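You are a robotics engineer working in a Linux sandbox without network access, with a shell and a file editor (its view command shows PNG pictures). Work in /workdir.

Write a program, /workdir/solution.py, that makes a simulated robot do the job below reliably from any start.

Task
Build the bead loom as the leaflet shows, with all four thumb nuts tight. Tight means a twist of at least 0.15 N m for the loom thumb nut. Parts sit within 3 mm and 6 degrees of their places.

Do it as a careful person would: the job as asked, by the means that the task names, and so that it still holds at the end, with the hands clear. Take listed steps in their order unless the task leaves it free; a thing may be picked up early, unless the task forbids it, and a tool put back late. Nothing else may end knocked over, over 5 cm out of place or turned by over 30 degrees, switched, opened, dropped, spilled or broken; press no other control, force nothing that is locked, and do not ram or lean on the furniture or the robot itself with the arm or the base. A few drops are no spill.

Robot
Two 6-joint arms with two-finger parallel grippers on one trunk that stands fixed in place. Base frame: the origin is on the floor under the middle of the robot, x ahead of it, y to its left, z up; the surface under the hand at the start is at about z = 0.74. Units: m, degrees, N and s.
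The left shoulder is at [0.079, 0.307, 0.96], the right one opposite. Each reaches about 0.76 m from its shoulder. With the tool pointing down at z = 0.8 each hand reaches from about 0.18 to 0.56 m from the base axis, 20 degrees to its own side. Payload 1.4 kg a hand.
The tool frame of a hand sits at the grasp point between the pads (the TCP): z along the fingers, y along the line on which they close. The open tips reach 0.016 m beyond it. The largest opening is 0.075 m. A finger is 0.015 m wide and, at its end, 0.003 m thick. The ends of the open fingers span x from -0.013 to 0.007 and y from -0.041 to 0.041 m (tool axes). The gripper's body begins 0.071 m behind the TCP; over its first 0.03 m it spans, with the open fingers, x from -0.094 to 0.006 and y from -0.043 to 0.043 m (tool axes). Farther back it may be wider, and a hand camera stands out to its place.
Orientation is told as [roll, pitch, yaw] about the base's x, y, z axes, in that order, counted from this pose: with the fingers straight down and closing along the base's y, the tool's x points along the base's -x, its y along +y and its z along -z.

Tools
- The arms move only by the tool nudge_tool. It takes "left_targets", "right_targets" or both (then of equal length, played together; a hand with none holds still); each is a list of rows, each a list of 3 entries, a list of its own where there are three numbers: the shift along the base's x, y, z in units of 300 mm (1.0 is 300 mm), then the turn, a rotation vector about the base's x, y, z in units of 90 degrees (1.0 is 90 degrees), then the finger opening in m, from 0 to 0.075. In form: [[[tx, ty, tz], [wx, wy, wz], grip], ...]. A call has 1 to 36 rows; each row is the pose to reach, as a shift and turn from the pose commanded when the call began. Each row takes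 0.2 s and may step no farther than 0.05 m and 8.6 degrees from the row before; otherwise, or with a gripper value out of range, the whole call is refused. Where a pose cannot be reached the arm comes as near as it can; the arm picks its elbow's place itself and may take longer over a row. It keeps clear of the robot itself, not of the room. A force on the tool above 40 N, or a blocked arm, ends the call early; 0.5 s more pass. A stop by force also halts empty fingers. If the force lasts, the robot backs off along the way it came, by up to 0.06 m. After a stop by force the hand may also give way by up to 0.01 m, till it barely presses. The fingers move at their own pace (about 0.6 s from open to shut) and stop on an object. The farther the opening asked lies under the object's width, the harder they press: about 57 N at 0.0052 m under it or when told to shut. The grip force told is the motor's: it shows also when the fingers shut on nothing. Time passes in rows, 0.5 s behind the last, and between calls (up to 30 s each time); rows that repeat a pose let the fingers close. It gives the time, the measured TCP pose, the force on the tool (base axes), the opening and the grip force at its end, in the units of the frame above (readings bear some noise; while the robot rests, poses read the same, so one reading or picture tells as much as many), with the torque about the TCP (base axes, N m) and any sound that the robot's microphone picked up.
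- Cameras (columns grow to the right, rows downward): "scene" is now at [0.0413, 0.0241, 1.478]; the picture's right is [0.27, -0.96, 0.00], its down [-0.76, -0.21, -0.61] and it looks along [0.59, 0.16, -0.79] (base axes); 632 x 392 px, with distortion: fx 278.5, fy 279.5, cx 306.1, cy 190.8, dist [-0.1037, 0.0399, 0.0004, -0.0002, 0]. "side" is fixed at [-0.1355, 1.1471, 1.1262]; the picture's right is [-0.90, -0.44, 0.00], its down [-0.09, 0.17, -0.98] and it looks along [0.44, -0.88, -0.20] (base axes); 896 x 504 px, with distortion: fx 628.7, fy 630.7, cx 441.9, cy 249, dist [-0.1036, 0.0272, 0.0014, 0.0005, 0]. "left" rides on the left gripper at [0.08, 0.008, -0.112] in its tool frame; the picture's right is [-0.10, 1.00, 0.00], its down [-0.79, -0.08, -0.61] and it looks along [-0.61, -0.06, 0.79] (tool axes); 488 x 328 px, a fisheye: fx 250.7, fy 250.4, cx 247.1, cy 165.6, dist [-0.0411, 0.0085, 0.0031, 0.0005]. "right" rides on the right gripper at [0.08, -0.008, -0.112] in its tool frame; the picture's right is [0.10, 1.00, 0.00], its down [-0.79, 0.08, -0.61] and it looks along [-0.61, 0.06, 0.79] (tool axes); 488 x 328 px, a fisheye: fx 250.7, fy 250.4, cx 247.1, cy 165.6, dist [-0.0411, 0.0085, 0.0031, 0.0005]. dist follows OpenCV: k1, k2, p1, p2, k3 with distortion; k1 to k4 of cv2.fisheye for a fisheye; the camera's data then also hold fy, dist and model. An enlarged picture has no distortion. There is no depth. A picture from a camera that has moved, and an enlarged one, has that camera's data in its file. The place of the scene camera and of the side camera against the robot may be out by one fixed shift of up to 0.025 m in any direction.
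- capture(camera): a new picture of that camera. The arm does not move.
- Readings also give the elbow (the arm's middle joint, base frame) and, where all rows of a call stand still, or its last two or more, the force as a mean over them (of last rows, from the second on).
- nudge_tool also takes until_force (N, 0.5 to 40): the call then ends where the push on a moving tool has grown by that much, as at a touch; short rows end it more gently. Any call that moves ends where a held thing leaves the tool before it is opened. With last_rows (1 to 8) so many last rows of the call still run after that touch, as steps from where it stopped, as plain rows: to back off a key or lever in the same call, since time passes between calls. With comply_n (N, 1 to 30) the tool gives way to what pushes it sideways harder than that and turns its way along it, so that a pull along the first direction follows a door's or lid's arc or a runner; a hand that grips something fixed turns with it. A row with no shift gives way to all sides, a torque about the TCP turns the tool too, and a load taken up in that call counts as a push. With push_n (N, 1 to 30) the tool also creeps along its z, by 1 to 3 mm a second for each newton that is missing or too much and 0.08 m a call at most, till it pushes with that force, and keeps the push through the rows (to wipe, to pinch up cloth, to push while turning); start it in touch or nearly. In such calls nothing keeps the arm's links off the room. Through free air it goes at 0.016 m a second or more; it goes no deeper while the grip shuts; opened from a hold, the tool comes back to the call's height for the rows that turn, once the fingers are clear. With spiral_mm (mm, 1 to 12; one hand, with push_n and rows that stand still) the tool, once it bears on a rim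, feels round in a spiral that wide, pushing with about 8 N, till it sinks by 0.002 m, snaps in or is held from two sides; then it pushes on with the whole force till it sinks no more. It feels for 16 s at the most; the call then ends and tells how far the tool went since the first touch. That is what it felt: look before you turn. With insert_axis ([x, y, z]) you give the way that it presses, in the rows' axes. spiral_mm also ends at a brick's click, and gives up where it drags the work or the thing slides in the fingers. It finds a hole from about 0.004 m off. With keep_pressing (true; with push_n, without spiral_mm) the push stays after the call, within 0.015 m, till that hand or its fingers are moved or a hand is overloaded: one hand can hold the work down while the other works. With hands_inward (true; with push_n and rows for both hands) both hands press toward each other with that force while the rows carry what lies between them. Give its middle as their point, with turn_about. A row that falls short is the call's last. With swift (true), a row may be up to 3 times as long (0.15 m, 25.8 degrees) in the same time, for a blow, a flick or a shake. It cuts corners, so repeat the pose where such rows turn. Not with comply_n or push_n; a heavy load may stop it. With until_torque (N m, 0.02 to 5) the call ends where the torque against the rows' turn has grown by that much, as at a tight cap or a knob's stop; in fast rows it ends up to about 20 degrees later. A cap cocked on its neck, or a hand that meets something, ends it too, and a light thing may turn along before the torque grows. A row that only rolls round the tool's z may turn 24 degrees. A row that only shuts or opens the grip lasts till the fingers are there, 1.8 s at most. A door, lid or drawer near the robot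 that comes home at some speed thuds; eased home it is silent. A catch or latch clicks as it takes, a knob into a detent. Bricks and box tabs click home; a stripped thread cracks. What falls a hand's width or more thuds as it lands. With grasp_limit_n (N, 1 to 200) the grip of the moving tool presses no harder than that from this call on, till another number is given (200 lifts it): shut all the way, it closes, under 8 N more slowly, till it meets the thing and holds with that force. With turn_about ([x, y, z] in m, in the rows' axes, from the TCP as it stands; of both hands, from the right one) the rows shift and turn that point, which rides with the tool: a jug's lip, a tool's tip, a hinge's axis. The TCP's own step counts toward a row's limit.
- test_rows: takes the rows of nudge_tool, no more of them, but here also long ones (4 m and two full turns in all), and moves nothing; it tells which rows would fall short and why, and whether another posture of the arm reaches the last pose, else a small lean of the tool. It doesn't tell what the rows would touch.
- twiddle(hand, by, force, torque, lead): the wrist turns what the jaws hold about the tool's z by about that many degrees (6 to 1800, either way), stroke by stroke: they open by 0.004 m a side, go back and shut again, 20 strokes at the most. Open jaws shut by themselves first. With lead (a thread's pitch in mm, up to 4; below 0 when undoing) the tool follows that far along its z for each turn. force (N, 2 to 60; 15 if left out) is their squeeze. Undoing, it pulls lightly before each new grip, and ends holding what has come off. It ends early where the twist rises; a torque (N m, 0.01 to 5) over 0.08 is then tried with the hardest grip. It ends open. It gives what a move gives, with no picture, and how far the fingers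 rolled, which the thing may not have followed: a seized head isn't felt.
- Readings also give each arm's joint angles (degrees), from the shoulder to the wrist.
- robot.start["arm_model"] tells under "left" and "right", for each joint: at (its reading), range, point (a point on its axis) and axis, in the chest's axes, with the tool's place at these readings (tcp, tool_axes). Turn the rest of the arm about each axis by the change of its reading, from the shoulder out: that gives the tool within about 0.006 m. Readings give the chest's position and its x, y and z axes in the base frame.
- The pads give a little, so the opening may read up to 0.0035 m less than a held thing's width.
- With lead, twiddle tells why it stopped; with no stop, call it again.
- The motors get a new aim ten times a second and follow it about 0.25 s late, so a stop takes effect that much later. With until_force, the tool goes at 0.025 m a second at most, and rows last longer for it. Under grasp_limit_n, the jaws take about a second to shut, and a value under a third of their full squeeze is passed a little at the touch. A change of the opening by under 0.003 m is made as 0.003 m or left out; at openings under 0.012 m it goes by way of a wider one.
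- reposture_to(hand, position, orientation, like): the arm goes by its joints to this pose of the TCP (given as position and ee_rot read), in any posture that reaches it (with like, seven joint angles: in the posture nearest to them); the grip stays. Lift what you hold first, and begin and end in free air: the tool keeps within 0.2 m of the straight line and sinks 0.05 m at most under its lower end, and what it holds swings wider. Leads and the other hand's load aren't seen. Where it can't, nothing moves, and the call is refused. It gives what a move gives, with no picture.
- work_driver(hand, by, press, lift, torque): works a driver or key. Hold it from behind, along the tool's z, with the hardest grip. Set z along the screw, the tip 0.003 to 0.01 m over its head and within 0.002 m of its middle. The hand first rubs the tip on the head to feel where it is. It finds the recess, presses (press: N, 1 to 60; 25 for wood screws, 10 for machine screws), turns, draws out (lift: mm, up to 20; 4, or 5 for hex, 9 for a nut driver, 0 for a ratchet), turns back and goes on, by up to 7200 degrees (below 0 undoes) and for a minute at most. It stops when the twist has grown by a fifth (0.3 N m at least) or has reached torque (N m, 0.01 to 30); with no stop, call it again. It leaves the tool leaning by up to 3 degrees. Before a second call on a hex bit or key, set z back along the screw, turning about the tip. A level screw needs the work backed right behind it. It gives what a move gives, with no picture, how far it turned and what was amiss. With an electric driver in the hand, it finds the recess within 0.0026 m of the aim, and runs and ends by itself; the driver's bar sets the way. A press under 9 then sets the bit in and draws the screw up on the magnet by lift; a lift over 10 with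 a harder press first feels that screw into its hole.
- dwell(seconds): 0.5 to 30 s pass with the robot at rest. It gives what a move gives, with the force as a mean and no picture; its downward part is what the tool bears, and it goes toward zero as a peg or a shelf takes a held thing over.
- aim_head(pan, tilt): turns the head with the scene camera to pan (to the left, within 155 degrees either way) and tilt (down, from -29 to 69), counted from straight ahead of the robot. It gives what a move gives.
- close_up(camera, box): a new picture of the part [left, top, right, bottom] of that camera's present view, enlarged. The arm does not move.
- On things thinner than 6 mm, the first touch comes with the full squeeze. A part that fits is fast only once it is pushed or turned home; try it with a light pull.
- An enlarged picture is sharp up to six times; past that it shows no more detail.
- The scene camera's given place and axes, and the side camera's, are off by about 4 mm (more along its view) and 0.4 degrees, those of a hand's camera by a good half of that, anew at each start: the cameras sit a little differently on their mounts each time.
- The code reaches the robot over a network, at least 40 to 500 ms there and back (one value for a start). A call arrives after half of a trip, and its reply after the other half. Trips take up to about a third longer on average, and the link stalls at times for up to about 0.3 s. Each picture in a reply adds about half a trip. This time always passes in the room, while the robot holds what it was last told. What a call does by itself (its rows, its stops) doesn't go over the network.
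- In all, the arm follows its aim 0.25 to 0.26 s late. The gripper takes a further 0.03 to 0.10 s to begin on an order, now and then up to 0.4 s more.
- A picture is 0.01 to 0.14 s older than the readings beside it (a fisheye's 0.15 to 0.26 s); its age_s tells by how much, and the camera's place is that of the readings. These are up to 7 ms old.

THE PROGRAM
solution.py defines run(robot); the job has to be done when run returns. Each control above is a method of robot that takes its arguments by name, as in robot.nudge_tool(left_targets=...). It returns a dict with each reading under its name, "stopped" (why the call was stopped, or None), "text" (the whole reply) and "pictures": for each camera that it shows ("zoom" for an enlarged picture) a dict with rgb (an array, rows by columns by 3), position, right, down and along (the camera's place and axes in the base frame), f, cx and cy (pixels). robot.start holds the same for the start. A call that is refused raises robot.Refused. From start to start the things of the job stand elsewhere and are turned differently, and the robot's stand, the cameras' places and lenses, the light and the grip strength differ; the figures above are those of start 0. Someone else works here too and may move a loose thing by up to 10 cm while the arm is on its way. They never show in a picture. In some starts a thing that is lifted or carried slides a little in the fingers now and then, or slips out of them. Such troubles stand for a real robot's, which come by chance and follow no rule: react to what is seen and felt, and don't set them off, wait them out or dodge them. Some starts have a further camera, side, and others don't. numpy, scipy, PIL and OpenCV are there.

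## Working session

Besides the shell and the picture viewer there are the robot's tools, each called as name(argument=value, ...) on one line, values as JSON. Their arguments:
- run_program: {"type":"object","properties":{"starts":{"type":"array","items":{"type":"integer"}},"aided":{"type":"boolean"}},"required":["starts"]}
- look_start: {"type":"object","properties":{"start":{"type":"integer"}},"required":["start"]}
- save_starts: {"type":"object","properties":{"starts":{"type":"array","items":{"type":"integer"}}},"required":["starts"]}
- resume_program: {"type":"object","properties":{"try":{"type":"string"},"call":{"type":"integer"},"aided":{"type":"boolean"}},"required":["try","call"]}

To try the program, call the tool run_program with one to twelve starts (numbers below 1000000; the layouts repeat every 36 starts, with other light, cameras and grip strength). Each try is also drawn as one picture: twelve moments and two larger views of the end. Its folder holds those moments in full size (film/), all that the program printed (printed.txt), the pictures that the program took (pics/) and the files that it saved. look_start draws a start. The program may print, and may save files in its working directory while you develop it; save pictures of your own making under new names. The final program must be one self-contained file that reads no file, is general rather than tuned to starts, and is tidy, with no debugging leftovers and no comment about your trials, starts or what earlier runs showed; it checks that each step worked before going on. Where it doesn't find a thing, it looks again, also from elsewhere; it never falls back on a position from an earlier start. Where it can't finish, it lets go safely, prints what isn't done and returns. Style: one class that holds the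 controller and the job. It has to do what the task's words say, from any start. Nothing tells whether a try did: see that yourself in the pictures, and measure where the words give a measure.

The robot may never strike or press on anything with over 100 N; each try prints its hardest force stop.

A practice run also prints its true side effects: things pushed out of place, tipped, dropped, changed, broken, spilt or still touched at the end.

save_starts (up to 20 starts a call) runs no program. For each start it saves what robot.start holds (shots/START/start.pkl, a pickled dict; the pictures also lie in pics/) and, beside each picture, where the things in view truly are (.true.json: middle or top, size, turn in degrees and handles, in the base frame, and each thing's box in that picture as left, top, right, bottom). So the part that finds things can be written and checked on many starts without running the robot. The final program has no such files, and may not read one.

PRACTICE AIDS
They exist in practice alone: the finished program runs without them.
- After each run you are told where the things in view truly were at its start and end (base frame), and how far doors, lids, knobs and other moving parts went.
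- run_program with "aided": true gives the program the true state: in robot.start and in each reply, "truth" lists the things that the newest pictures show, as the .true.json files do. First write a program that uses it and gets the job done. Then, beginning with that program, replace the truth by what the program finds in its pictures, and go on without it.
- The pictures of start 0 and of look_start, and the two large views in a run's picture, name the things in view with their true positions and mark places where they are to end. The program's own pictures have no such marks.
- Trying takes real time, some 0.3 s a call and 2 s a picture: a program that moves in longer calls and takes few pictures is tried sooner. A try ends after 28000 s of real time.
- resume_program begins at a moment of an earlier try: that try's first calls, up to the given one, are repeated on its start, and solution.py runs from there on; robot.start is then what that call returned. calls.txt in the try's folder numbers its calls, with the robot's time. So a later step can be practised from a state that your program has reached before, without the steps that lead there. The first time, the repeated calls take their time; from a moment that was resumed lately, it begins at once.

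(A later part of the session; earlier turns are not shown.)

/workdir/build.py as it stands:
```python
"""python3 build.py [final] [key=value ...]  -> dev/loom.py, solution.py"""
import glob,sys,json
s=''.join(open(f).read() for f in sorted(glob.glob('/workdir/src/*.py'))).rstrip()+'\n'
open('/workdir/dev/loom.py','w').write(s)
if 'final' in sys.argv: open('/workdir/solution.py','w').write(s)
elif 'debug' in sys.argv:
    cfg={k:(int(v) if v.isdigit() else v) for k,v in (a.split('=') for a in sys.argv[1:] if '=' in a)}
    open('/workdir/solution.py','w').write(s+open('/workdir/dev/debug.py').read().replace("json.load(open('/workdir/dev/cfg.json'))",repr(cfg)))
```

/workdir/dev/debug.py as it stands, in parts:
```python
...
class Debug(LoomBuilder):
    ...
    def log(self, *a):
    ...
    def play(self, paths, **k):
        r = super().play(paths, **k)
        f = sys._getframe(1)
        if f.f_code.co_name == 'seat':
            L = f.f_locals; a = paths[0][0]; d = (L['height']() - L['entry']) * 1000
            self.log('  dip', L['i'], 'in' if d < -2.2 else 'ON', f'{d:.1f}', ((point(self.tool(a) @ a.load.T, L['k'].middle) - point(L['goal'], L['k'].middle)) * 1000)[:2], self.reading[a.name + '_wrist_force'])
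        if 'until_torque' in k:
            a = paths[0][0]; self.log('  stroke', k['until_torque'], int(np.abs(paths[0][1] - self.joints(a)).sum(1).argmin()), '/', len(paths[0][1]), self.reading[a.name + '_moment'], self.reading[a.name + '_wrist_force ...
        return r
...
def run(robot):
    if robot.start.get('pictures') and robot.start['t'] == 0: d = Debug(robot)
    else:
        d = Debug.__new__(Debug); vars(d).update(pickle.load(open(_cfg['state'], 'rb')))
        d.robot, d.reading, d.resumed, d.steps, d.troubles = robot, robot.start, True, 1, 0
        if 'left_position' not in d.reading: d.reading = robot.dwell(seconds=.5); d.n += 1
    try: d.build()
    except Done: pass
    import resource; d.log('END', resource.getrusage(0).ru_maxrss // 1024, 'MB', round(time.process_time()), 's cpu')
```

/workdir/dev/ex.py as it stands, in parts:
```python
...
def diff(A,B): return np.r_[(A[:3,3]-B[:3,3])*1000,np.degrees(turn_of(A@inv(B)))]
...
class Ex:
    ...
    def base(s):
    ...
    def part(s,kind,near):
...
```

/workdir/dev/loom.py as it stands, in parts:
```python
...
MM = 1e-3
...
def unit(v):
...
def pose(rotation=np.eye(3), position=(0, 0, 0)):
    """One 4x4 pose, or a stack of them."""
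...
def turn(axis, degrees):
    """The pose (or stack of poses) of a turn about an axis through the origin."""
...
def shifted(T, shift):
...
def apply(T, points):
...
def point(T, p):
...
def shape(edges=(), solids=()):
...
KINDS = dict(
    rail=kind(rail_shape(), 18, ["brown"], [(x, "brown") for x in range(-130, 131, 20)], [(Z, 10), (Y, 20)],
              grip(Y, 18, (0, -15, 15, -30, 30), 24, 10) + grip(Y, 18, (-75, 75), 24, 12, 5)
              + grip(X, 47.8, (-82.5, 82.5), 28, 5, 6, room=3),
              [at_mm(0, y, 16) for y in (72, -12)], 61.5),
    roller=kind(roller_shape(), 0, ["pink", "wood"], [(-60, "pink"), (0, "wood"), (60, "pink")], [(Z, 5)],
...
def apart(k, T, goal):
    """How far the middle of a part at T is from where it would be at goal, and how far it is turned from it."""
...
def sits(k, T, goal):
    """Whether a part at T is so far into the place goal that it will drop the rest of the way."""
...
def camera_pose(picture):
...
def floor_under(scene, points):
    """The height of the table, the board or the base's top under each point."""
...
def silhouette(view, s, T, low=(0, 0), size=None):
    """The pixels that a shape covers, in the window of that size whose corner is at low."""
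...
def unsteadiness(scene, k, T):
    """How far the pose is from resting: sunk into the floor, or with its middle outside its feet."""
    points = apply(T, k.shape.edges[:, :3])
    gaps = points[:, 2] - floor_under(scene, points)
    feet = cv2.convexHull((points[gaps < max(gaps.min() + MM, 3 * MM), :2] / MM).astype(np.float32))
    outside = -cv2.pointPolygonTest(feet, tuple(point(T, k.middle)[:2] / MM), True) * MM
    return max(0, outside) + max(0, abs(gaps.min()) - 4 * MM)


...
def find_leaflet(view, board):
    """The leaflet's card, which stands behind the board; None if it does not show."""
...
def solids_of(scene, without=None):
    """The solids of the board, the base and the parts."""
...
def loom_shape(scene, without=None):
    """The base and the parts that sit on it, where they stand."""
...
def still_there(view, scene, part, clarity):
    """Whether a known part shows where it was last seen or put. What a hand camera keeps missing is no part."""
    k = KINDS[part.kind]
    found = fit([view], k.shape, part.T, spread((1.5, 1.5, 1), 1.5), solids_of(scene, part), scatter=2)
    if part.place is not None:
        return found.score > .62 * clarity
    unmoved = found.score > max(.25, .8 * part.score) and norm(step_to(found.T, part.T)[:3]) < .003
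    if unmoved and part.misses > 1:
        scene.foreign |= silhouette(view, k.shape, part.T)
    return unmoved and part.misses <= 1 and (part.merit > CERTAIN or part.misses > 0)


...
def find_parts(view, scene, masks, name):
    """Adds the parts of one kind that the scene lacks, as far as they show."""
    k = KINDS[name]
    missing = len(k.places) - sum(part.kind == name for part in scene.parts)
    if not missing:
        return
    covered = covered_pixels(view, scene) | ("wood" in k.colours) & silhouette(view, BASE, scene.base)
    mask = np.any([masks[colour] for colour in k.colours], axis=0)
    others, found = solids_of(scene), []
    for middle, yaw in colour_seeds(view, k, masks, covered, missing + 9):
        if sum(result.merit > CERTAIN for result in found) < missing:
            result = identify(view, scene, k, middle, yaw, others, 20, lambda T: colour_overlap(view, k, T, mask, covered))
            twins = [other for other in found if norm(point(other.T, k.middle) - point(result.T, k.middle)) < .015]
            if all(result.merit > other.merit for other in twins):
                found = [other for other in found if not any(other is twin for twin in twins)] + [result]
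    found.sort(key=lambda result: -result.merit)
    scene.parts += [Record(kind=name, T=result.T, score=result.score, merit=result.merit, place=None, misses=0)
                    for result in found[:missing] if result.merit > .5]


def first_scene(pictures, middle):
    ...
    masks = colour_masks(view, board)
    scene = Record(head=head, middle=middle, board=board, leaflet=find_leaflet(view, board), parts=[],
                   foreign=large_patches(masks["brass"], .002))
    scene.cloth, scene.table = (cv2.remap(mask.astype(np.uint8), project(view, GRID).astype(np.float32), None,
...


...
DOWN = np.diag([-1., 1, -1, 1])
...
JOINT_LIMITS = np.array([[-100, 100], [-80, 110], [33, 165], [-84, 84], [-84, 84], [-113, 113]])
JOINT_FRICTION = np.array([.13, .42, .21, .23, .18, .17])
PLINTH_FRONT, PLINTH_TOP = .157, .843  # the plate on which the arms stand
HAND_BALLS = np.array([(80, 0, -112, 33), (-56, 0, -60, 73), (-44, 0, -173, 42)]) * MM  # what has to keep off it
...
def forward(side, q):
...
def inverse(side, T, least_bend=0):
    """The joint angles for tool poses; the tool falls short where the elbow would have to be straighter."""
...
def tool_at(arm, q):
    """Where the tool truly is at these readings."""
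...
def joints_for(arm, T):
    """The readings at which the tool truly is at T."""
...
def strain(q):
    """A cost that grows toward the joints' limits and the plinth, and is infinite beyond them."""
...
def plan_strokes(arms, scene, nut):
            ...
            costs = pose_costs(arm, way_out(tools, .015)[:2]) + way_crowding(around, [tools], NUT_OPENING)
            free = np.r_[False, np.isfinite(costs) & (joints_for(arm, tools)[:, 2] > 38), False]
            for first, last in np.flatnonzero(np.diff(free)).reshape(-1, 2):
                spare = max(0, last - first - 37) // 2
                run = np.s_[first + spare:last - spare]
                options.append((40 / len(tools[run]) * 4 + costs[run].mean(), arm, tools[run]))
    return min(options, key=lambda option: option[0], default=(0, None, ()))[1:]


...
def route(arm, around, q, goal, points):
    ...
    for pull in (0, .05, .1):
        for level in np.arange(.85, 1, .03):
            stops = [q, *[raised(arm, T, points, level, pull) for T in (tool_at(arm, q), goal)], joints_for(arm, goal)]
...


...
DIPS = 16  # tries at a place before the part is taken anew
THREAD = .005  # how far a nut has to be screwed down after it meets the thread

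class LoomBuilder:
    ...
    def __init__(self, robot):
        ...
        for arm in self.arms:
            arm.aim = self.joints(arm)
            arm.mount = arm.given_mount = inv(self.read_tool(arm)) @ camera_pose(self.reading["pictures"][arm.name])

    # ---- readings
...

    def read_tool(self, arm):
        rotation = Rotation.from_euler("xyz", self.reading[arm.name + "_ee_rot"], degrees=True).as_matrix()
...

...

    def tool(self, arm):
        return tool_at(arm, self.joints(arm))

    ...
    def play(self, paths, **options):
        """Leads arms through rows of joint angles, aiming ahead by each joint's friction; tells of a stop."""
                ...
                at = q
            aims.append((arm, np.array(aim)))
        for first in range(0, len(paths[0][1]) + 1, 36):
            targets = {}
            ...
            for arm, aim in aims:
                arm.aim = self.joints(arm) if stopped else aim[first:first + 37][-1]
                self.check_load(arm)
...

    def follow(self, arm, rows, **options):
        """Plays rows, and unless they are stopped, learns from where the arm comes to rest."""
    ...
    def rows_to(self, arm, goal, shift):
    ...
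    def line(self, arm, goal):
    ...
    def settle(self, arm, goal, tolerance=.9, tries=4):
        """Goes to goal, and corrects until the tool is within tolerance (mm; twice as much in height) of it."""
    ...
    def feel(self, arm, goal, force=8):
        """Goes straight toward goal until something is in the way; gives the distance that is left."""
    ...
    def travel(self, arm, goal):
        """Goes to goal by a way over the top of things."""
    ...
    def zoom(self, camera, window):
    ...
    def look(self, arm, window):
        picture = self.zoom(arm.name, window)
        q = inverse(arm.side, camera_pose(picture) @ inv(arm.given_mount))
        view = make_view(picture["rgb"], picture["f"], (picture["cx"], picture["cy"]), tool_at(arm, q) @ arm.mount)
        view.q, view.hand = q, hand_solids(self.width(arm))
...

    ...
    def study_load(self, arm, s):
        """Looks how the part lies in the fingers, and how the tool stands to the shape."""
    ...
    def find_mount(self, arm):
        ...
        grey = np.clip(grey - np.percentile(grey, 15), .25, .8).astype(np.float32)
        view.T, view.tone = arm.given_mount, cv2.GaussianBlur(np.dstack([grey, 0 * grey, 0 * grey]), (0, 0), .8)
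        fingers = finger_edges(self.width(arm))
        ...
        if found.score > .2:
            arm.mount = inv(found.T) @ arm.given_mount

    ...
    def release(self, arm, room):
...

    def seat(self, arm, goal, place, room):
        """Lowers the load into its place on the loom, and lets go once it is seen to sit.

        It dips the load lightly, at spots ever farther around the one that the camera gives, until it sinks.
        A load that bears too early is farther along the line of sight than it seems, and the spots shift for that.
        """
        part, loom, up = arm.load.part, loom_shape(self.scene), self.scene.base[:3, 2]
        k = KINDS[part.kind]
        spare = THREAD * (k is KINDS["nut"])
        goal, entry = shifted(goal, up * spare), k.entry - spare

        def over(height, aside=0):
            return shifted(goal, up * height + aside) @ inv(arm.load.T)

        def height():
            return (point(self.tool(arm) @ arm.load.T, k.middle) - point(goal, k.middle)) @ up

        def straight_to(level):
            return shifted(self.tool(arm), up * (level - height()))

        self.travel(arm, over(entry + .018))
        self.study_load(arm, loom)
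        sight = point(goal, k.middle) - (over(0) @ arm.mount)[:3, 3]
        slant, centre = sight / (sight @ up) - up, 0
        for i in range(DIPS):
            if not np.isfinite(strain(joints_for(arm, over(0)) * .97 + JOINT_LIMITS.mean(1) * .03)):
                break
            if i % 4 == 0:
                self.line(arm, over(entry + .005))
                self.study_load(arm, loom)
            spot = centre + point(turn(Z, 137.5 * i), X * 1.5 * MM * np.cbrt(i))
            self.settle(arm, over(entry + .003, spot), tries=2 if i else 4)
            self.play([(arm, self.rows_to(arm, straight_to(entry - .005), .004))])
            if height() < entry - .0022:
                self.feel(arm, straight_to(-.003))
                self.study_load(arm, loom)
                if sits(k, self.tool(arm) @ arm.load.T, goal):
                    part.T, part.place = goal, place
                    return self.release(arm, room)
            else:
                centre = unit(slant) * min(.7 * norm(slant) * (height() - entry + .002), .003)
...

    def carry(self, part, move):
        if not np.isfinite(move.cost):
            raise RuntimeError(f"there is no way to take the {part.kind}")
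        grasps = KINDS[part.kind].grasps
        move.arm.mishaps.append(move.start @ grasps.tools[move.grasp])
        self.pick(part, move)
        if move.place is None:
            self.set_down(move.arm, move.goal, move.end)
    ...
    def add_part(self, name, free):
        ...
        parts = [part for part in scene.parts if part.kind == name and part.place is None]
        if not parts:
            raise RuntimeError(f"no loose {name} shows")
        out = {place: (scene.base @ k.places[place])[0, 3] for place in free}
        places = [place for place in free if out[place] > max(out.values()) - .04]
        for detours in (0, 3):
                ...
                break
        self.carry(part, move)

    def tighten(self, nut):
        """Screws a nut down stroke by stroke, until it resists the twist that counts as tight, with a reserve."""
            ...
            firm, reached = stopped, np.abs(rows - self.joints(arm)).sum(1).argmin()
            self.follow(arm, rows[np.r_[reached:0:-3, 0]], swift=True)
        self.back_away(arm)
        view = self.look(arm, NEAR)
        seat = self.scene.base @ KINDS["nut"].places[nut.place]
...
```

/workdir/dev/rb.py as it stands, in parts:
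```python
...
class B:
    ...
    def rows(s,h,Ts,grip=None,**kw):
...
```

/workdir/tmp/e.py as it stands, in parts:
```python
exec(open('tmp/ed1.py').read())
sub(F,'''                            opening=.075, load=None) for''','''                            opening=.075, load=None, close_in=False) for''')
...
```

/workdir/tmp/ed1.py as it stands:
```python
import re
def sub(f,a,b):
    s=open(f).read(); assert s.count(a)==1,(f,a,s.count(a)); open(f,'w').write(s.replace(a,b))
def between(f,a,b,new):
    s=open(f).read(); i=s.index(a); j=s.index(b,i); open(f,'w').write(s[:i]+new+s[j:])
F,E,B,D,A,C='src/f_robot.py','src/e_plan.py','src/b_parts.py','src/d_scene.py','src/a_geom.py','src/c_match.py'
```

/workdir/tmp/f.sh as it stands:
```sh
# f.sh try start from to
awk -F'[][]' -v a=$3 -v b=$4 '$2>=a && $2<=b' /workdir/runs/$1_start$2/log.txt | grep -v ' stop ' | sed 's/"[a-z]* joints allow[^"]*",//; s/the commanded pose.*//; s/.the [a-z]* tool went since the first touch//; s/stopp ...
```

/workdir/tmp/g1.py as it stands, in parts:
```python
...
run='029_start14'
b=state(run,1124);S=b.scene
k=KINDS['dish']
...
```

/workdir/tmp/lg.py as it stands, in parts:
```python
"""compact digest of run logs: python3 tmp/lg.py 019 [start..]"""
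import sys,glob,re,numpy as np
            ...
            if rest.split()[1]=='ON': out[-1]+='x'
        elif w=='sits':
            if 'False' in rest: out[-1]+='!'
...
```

```bash
cd /workdir && cat > tmp/e9a.py <<'EOF'
exec(open('tmp/ed1.py').read())
# A, B
sub(E,'''JOINT_FRICTION = np.array([.13, .42, .21, .23, .18, .17])
''','''JOINT_FRICTION = np.array([.24, .42, .21, .23, .18, .17])  # how far each joint stays behind its aim
JOINT_PLAY = np.array([.11, 0, 0, 0, 0, 0])  # the part of that which the readings do not show
''')
sub(F,'''            arm.aim = self.joints(arm)
            arm.mount = arm.given_mount = inv(self.read_tool(arm)) @ camera_pose(self.reading["pictures"][arm.name])
''','''            arm.aim = arm.q = self.motors(arm)
            arm.mount = inv(forward(arm.side, arm.q)) @ camera_pose(self.reading["pictures"][arm.name])
''')
between(F,'    def read_tool(self, arm):','    def tool(self, arm):','''    def motors(self, arm):
        rotation = Rotation.from_euler("xyz", self.reading[arm.name + "_ee_rot"], degrees=True).as_matrix()
        return inverse(arm.side, pose(rotation, self.reading[arm.name + "_position"]) @ DOWN)

    def joints(self, arm):
        """The joint angles: within its play, a joint stays where it was."""
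        q = self.motors(arm)
        arm.q = np.clip(arm.q, q - JOINT_PLAY, q + JOINT_PLAY)
        return arm.q

''')
sub(F,'''                at = q
            aims.append''','''                at, arm.q = q, np.clip(arm.q, q - 2 * JOINT_PLAY, q + 2 * JOINT_PLAY)
            aims.append''')
sub(F,'arm.aim = self.joints(arm) if stopped else','arm.aim = self.motors(arm) if stopped else')
sub(F,'''        picture = self.zoom(arm.name, window)
        q = inverse(arm.side, camera_pose(picture) @ inv(arm.given_mount))
''','''        picture, q = self.zoom(arm.name, window), self.joints(arm)
''')
sub(F,'view.T, view.tone = arm.given_mount,','view.T, view.tone = arm.mount,')
sub(F,'arm.mount = inv(found.T) @ arm.given_mount','arm.mount = inv(found.T) @ arm.mount')
# C
between(F,'    def seat(self','    def carry(self','''    def seat(self, arm, goal, place, room):
        """Lowers the load into its place on the loom, and lets go once it is seen to sit.

        It dips the load lightly, at spots ever farther around the one that the camera gives, until it sinks.
        The height at which the load bears instead corrects what the camera tells worst, its distance.
        A shallow place is first touched beside its middle for that alone.
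        """
        load, loom, up = arm.load, loom_shape(self.scene), self.scene.base[:3, 2]
        k = KINDS[load.part.kind]
        spare = THREAD * (k is KINDS["nut"])
        goal, entry = shifted(goal, up * spare), k.entry - spare

        def over(height, aside=0):
            return shifted(goal, up * height + aside) @ inv(load.T)

        def height():
            return (point(self.tool(arm) @ load.T, k.middle) - point(goal, k.middle)) @ up

        def straight_to(level):
            return shifted(self.tool(arm), up * (level - height()))

        def dip(spot, depth, tries=2):
            self.settle(arm, over(entry + .003, spot), tries=tries)
            self.play([(arm, self.rows_to(arm, straight_to(entry - depth), .004))])
            return height() - entry + GIVE

        def correct(excess):
            step = pose(position=-np.clip(excess, -.006, .006) * sight / (sight @ up) @ self.tool(arm)[:3, :3])
            load.T, load.taken = step @ load.T, step @ load.taken

        self.travel(arm, over(entry + .018))
        self.study_load(arm, loom)
        sight = point(goal, k.middle) - (over(0) @ arm.mount)[:3, 3]
        for side in (1, -1) * (entry < .01):
            excess = dip(side * .004 * unit(np.cross(up, sight)), .007, 1)
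            self.line(arm, straight_to(entry + .004 + max(excess, 0)))
            if excess > -.003 or side < 0:
                correct(excess)
                break
        for i in range(DIPS):
            if not np.isfinite(strain(joints_for(arm, over(0)) * .97 + JOINT_LIMITS.mean(1) * .03)):
                break
            if i % 4 == 0:
                self.line(arm, over(entry + .005))
                self.study_load(arm, loom)
            excess = dip(point(turn(Z, 137.5 * i), X * 1.5 * MM * np.cbrt(i)), .005, 2 if i else 4)
            if excess > -.0012:
                correct(.6 * excess)
            else:
                self.feel(arm, straight_to(-.003))
                self.study_load(arm, loom)
                if sits(k, self.tool(arm) @ load.T, goal):
                    load.part.T, load.part.place = goal, place
                    return self.release(arm, room)
            self.line(arm, straight_to(entry + .004))
        raise RuntimeError(f"the {load.part.kind} does not go into its place")

''')
sub(F,'''THREAD = .005''','''GIVE = .0013  # how far the arm seems to sink on after its load bears
THREAD = .005''')
# D
sub(E,'''            free = np.r_[False, np.isfinite(costs) & (joints_for(arm, tools)[:, 2] > 38), False]
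            for first, last in np.flatnonzero(np.diff(free)).reshape(-1, 2):
                spare = max(0, last - first - 37) // 2
                run = np.s_[first + spare:last - spare]
                options.append((40 / len(tools[run]) * 4 + costs[run].mean(), arm, tools[run]))
''','''            for elbow, extra in ((50, 0), (38, 2)):
                free = np.r_[False, np.isfinite(costs) & (joints_for(arm, tools)[:, 2] > elbow), False]
                for first, last in np.flatnonzero(np.diff(free)).reshape(-1, 2):
                    spare = max(0, last - first - 37) // 2
                    run = np.s_[first + spare:last - spare]
                    options.append((160 / len(tools[run]) + costs[run].mean() + extra, arm, tools[run]))
''')
sub(F,'''            self.follow(arm, rows[np.r_[reached:0:-3, 0]], swift=True)
''','''            self.follow(arm, rows[np.r_[reached:0:-3, 0]], swift=True)
            self.settle(arm, tool_at(arm, rows[0]), 2.5, 2)
''')
# E
sub(E,'for level in np.arange(.85, 1, .03):','for level in np.arange(.85 if arm.load is None else .81, 1, .03):')
# F
sub(D,'''        scene.foreign |= silhouette(view, k.shape, part.T)
''','''        scene.phantoms.append(part)
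''')
sub(D,'''    others, found = solids_of(scene), []
''','''    others, found = solids_of(scene), []
    known = [Record(T=part.T, merit=np.inf) for part in scene.parts + scene.phantoms if part.kind == name]
''')
sub(D,'''            twins = [other for other in found if norm(point(other.T, k.middle) - point(result.T, k.middle)) < .015]
''','''            twins = [other for other in found + known if apart(k, other.T, result.T)[0] < .015]
''')
sub(D,'''leaflet=find_leaflet(view, board), parts=[],
''','''leaflet=find_leaflet(view, board), parts=[], phantoms=[],
''')
sub(F,'''        if not parts:
            raise RuntimeError(f"no loose {name} shows")
''','''        if not parts:
            scene.phantoms.clear()
            raise RuntimeError(f"no loose {name} shows")
''')
sub(F,'''                break
        self.carry(part, move)
''','''                break
        if not np.isfinite(move.cost):
            scene.phantoms += parts
            scene.parts = [other for other in scene.parts if other.kind != name or other.place is not None]
        self.carry(part, move)
''')
# G
sub(D,'''    points = apply(T, k.shape.edges[:, :3])
    gaps = points[:, 2] - floor_under(scene, points)
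''','''    points = apply(T, k.shape.edges[:, :3])
    sole = points[points[:, 2] < points[:, 2].min() + MM]
    sole = sole[::len(sole) // 12 + 1]
    points = np.vstack([points, *(sole + sole[:, None]) / 2])
    gaps = points[:, 2] - floor_under(scene, points)
''')
EOF
python3 tmp/e9a.py && python3 build.py && sed -i 's/^b=state(run,1124);S=b.scene/b=state(run,1124);S=b.scene;S.phantoms=[]/' tmp/g1.py && python3 tmp/g1.py; grep -n "foreign" src/*.py; cat tmp/det.sh tmp/pl.sh
```

```text
board [567.47 -31.59 750.  ] -89.80747642323563
[433.2 359.1 740.2] tilt 0.7 unst 6.1 inside -1.1 score 0.63 16.1
[427.9 354.1 749.9] tilt 0.3 unst 0 inside 3.8 score 0.57 15.6
[433.  359.  740.7] tilt 1.2 unst 5.8 inside -1.0 score 0.62 16.0
[433.1 358.9 740.6] tilt 1.1 unst 5.8 inside -0.9 score 0.62 15.8
[412.8 339.9 772. ] tilt 89.9 unst 0 inside -3.4 score 0.43 7.7
[443.3 367.9 761. ] tilt 73.3 unst 3.1 inside -9.9 score 0.49 13.2
[443.3 367.9 761.1] tilt 73.5 unst 3.0 inside -9.9 score 0.49 13.2
[433.  358.9 760.1] tilt 179.4 unst 6.1 inside -1.0 score 0.59 10.2
[427.8 354.1 769.9] tilt 179.7 unst 0 inside 3.8 score 0.53 10.2
[431.2 358.  763.8] tilt 169.6 unst 1.4 inside -0.0 score 0.49 8.1
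[432.6 358.6 760.9] tilt 178.4 unst 5.7 inside -0.6 score 0.59 10.3
[(array([427.92, 354.12, 749.89]), np.float64(0.9053237151242092))]
src/d_scene.py:336:    covered = scene.foreign.copy()
src/d_scene.py:374:                   foreign=large_patches(masks["brass"], .002))
src/d_scene.py:376:                                          cv2.INTER_NEAREST) > 0 for mask in (scene.foreign, masks["table"]))
cd /workdir;export OMP_NUM_THREADS=1 OPENBLAS_NUM_THREADS=1;python3 tmp/s4.py 0 1 2 3 4 5 6 7 > tmp/o1.txt & python3 tmp/s4.py 8 9 13 15 16 17 18 19 > tmp/o2.txt; wait; cat tmp/o1.txt tmp/o2.txt
cd /workdir;export OMP_NUM_THREADS=1 OPENBLAS_NUM_THREADS=1;python3 tmp/plan_all.py 0 1 2 3 4 5 6 7 > tmp/o1.txt 2>&1 & python3 tmp/plan_all.py 8 9 13 15 16 17 18 19 > tmp/o2.txt 2>&1; wait; cat tmp/o1.txt tmp/o2.txt
```

```bash
cd /workdir && cat > tmp/e9b.py <<'EOF'
exec(open('tmp/ed1.py').read())
G='dev/debug.py'
between(G,"        if f.f_code.co_name == 'seat':","        if 'until_torque' in k:","""        if f.f_code.co_name == 'dip':
            L = f.f_back.f_locals; a = paths[0][0]; d = (L['height']() - L['entry']) * 1000
            self.log('  dip' if 'i' in L else '  gauge', L.get('i', L.get('side')), 'in' if d < -2.5 else 'ON', f'{d:.1f}', ((point(self.tool(a) @ a.load.T, L['k'].middle) - point(L['goal'], L['k'].middle)) * 1000)[:2], self.reading[a.name + '_wrist_force'])
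""")
sub(G,"""        if 'left_position' not in d.reading: d.reading = robot.dwell(seconds=.5); d.n += 1
""","""        if 'left_position' not in d.reading: d.reading = robot.dwell(seconds=.5); d.n += 1
        vars(d.scene).setdefault('phantoms', [])
        for a in d.arms: vars(a).setdefault('q', d.motors(a))
""")
sub('tmp/lg.py',"""        elif w=='sits':""","""        elif w=='gauge': out[-1]+=f"[{float(rest.split()[2])+1.3:+.0f}]"
        elif w=='sits':""")
EOF
python3 tmp/e9b.py && python3 build.py debug steps=2 state=/workdir/runs/029_start14/state875.pkl
```

```text
(no output)
```

resume_program(try="029_start14", call=875)

```text
start 14: the program ran to its end; ended at 1624 s after 96 calls; force stops 0; side effects: none; picture: runs/031_start14/film.png
truly, at the start (base frame, m): loom base middle [0.613, -0.018, 0.788], turned -90.0 degrees; side rail middle [0.563, 0.194, 0.772], turned 0.0 degrees; warp roller middle [0.671, 0.321, 0.763], turned 0.0 degrees; spring comb middle [0.477, 0.252, 0.77], turned -90.0 degrees; side rail middle [0.563, -0.23, 0.772], turned 0.0 degrees; warp roller middle [0.628, -0.288, 0.764], turned -90.0 degrees; spring comb middle [0.477, -0.288, 0.77], turned -90.0 degrees; bearing block middle [0.599, 0.257, 0.756], turned 68.0 degrees; bearing block middle [0.603, 0.407, 0.746], turned -7.0 degrees; bearing block middle [0.57, -0.364, 0.756], turned -90.0 degrees; bearing block middle [0.664, -0.377, 0.756], turned -44.0 degrees; thread spool middle [0.458, -0.173, 0.766], turned -90.0 degrees; seed bead dish middle [0.425, 0.368, 0.76], turned -157.0 degrees; loom thumb nut middle [0.386, 0.13, 0.747], turned 107.0 degrees; loom thumb nut middle [0.484, 0.331, 0.757], turned 165.0 degrees; loom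 thumb nut middle [0.453, -0.358, 0.757], turned 0.0 degrees
truly, at the end (base frame, m): loom base middle [0.442, 0.014, 0.787], turned -90.0 degrees; side rail middle [0.514, 0.015, 0.789], turned -90.0 degrees; warp roller middle [0.47, 0.126, 0.788], turned 89.0 degrees; spring comb middle [0.471, 0.066, 0.797], turned -90.0 degrees; side rail middle [0.43, 0.014, 0.787], turned 90.0 degrees; warp roller middle [0.474, -0.098, 0.788], turned -89.0 degrees; spring comb middle [0.471, -0.037, 0.797], turned -90.0 degrees; bearing block middle [0.513, 0.126, 0.808], turned -89.0 degrees; bearing block middle [0.429, 0.125, 0.806], turned -89.0 degrees; bearing block middle [0.515, -0.098, 0.808], turned -90.0 degrees; bearing block middle [0.43, -0.098, 0.806], turned 90.0 degrees; thread spool middle [0.456, -0.464, 0.756], turned -30.0 degrees; seed bead dish middle [0.425, 0.368, 0.76], turned -157.0 degrees; loom thumb nut middle [0.513, 0.108, 0.821], turned -52.0 degrees; loom thumb nut middle [0.429, 0.108, 0.819], turned 98.0 degrees; loom thumb nut middle [0.514, -0.08, 0.821], turned -17.0 degrees
```

```bash
cd /workdir; bash tmp/f.sh 031 14 870 1000 130 | head -50
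```

```text
[875] CARRY nut [486.6 317.3 750. ] -> 2 left cost 0.0 tilt 0 grasp [-1.5 0. 20. ] q [8. 53. 76. 50. -3. 23.] [-26. 45. 76. 57. -3
[877] world s0.55 n225 [-3.1 -2. 5.4 0.1 1.5 1. ]
[877] near s0.59 n56 [0.1 0. -0.2 0. -0. 0. ]
[878] settle 1 [-0.1 -0.2 -0.7 0.1 0. 0.2]
[879] feel 0.2 [-1.1 -0.1 0.1 0. 0.1 0.1] [-0.1, 0.8, 0.4]
[879] settle 0 [-1.1 -0.1 0.1 0. 0.1 0.1]
[880] shut [0.0191]
[883] held s0.47 n59 [-0.5 0. 0.2 -0. 1. -0. ]
[883] world s0.52 n199 [-0.3 1. 0.4 0.2 -0.3 0. ]
[884] settle 1 [-0.2 0.6 1.1 0.1 -0.1 -0.1]
[885] gauge 1 ON 2.9 [1. 4.6] [-0.2, 0.9, 6.0]
[888] held s0.50 n57 [-0.3 0.1 -0.1 -0. 0.3 -0. ]
[888] world s0.50 n180 [-0.8 -2.1 -0.1 0. 0.2 -0.2]
[889] settle 1 [0.1 0.3 -1.4 0.1 -0.1 0.2]
[890] dip 0 in -3.4 [-0.5 0.6] [0.1, 0.9, -0.3]
[893] feel 3.9 [-0.3 0.2 3.9 -0. -0.1 0. ] [1.3, -0.6, 5.2]
[894] held s0.48 n55 [-0.3 0. -0.1 0. 0.2 -0. ]
[894] world s0.51 n178 [0.1 0.4 -0.8 -0. 0. 0.2]
[903] SURVEY t 1462 16 base [447.3 -0.5 748. ] [1.3 -0.3 -89.7] gone [] new []
[903] TIGHTEN 2
[906] world s0.52 n229 [-0.6 0.2 -0.1 0.4 -0.2 0.1]
[908] world s0.47 n196 [-0.7 0.3 -0. -0.3 0.1 -0.2]
[910] world s0.49 n229 [0.8 -0.4 0.4 0. -0.2 0.2]
[911] feel -1.2 [-0.6 0.1 -1.2 0. 0.1 0. ] [0.4, 0.0, 0.2]
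[912] shut [0.0199]
[913] stroke 0.15 12 / 13 [0.06, -0.06, 0.06] [0.3, -0.8, 1.3]
[915] settle 0 [0.5 0. 1. 0. -0.2 0. ]
[916] shut [0.0199]
[917] stroke 0.15 12 / 13 [0.05, -0.13, 0.05] [0.9, -1.3, 0.5]
[919] settle 0 [0.1 -0.8 -0. 0.1 0. -0.1]
[920] shut [0.0199]
[921] stroke 0.15 12 / 13 [-0.06, -0.15, 0.01] [0.1, -0.1, 0.3]
[923] settle 0 [0.1 -0.2 0. 0.1 -0.1 0.2]
[924] shut [0.0195]
[925] stroke 0.15 12 / 13 [0.02, -0.04, 0.05] [0.5, -1.0, 0.0]
[927] settle 0 [-1. -0.2 -0.9 0.1 0.1 -0.1]
[928] shut [0.0191]
[929] stroke 0.15 12 / 13 [-0.02, -0.06, 0.08] [0.8, -1.4, 0.2]
[931] settle 0 [-0.1 1.5 0.5 -0. -0. 0. ]
[932] shut [0.0191]
[933] stroke 0.15 12 / 13 [-0.12, -0.25, 0.04] [0.0, -0.1, -0.1]
[935] settle 0 [0.2 -0.7 0.3 0.1 -0.1 -0.4]
[936] shut [0.0195]
[937] stroke 0.15 12 / 13 [-0.09, -0.22, 0.03] [0.7, 1.5, -0.3]
[939] settle 0 [0.8 0.4 0.3 -0.1 -0.1 0.1]
[940] shut [0.0195]
[941] stroke 0.15 12 / 13 [-0.08, -0.18, 0.0] [-0.5, -1.1, 0.0]
[943] settle 0 [0.3 -0.8 0. -0.1 0.1 0. ]
[944] shut [0.0195]
[945] stroke 0.15 12 / 13 [-0.07, -0.22, 0.0] [1.6, -0.1, 1.2]
```

```bash
cd /workdir && rm -rf tmp/src_c9a && cp -r src tmp/src_c9a && python3 build.py debug
```

```text
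(no output)
```

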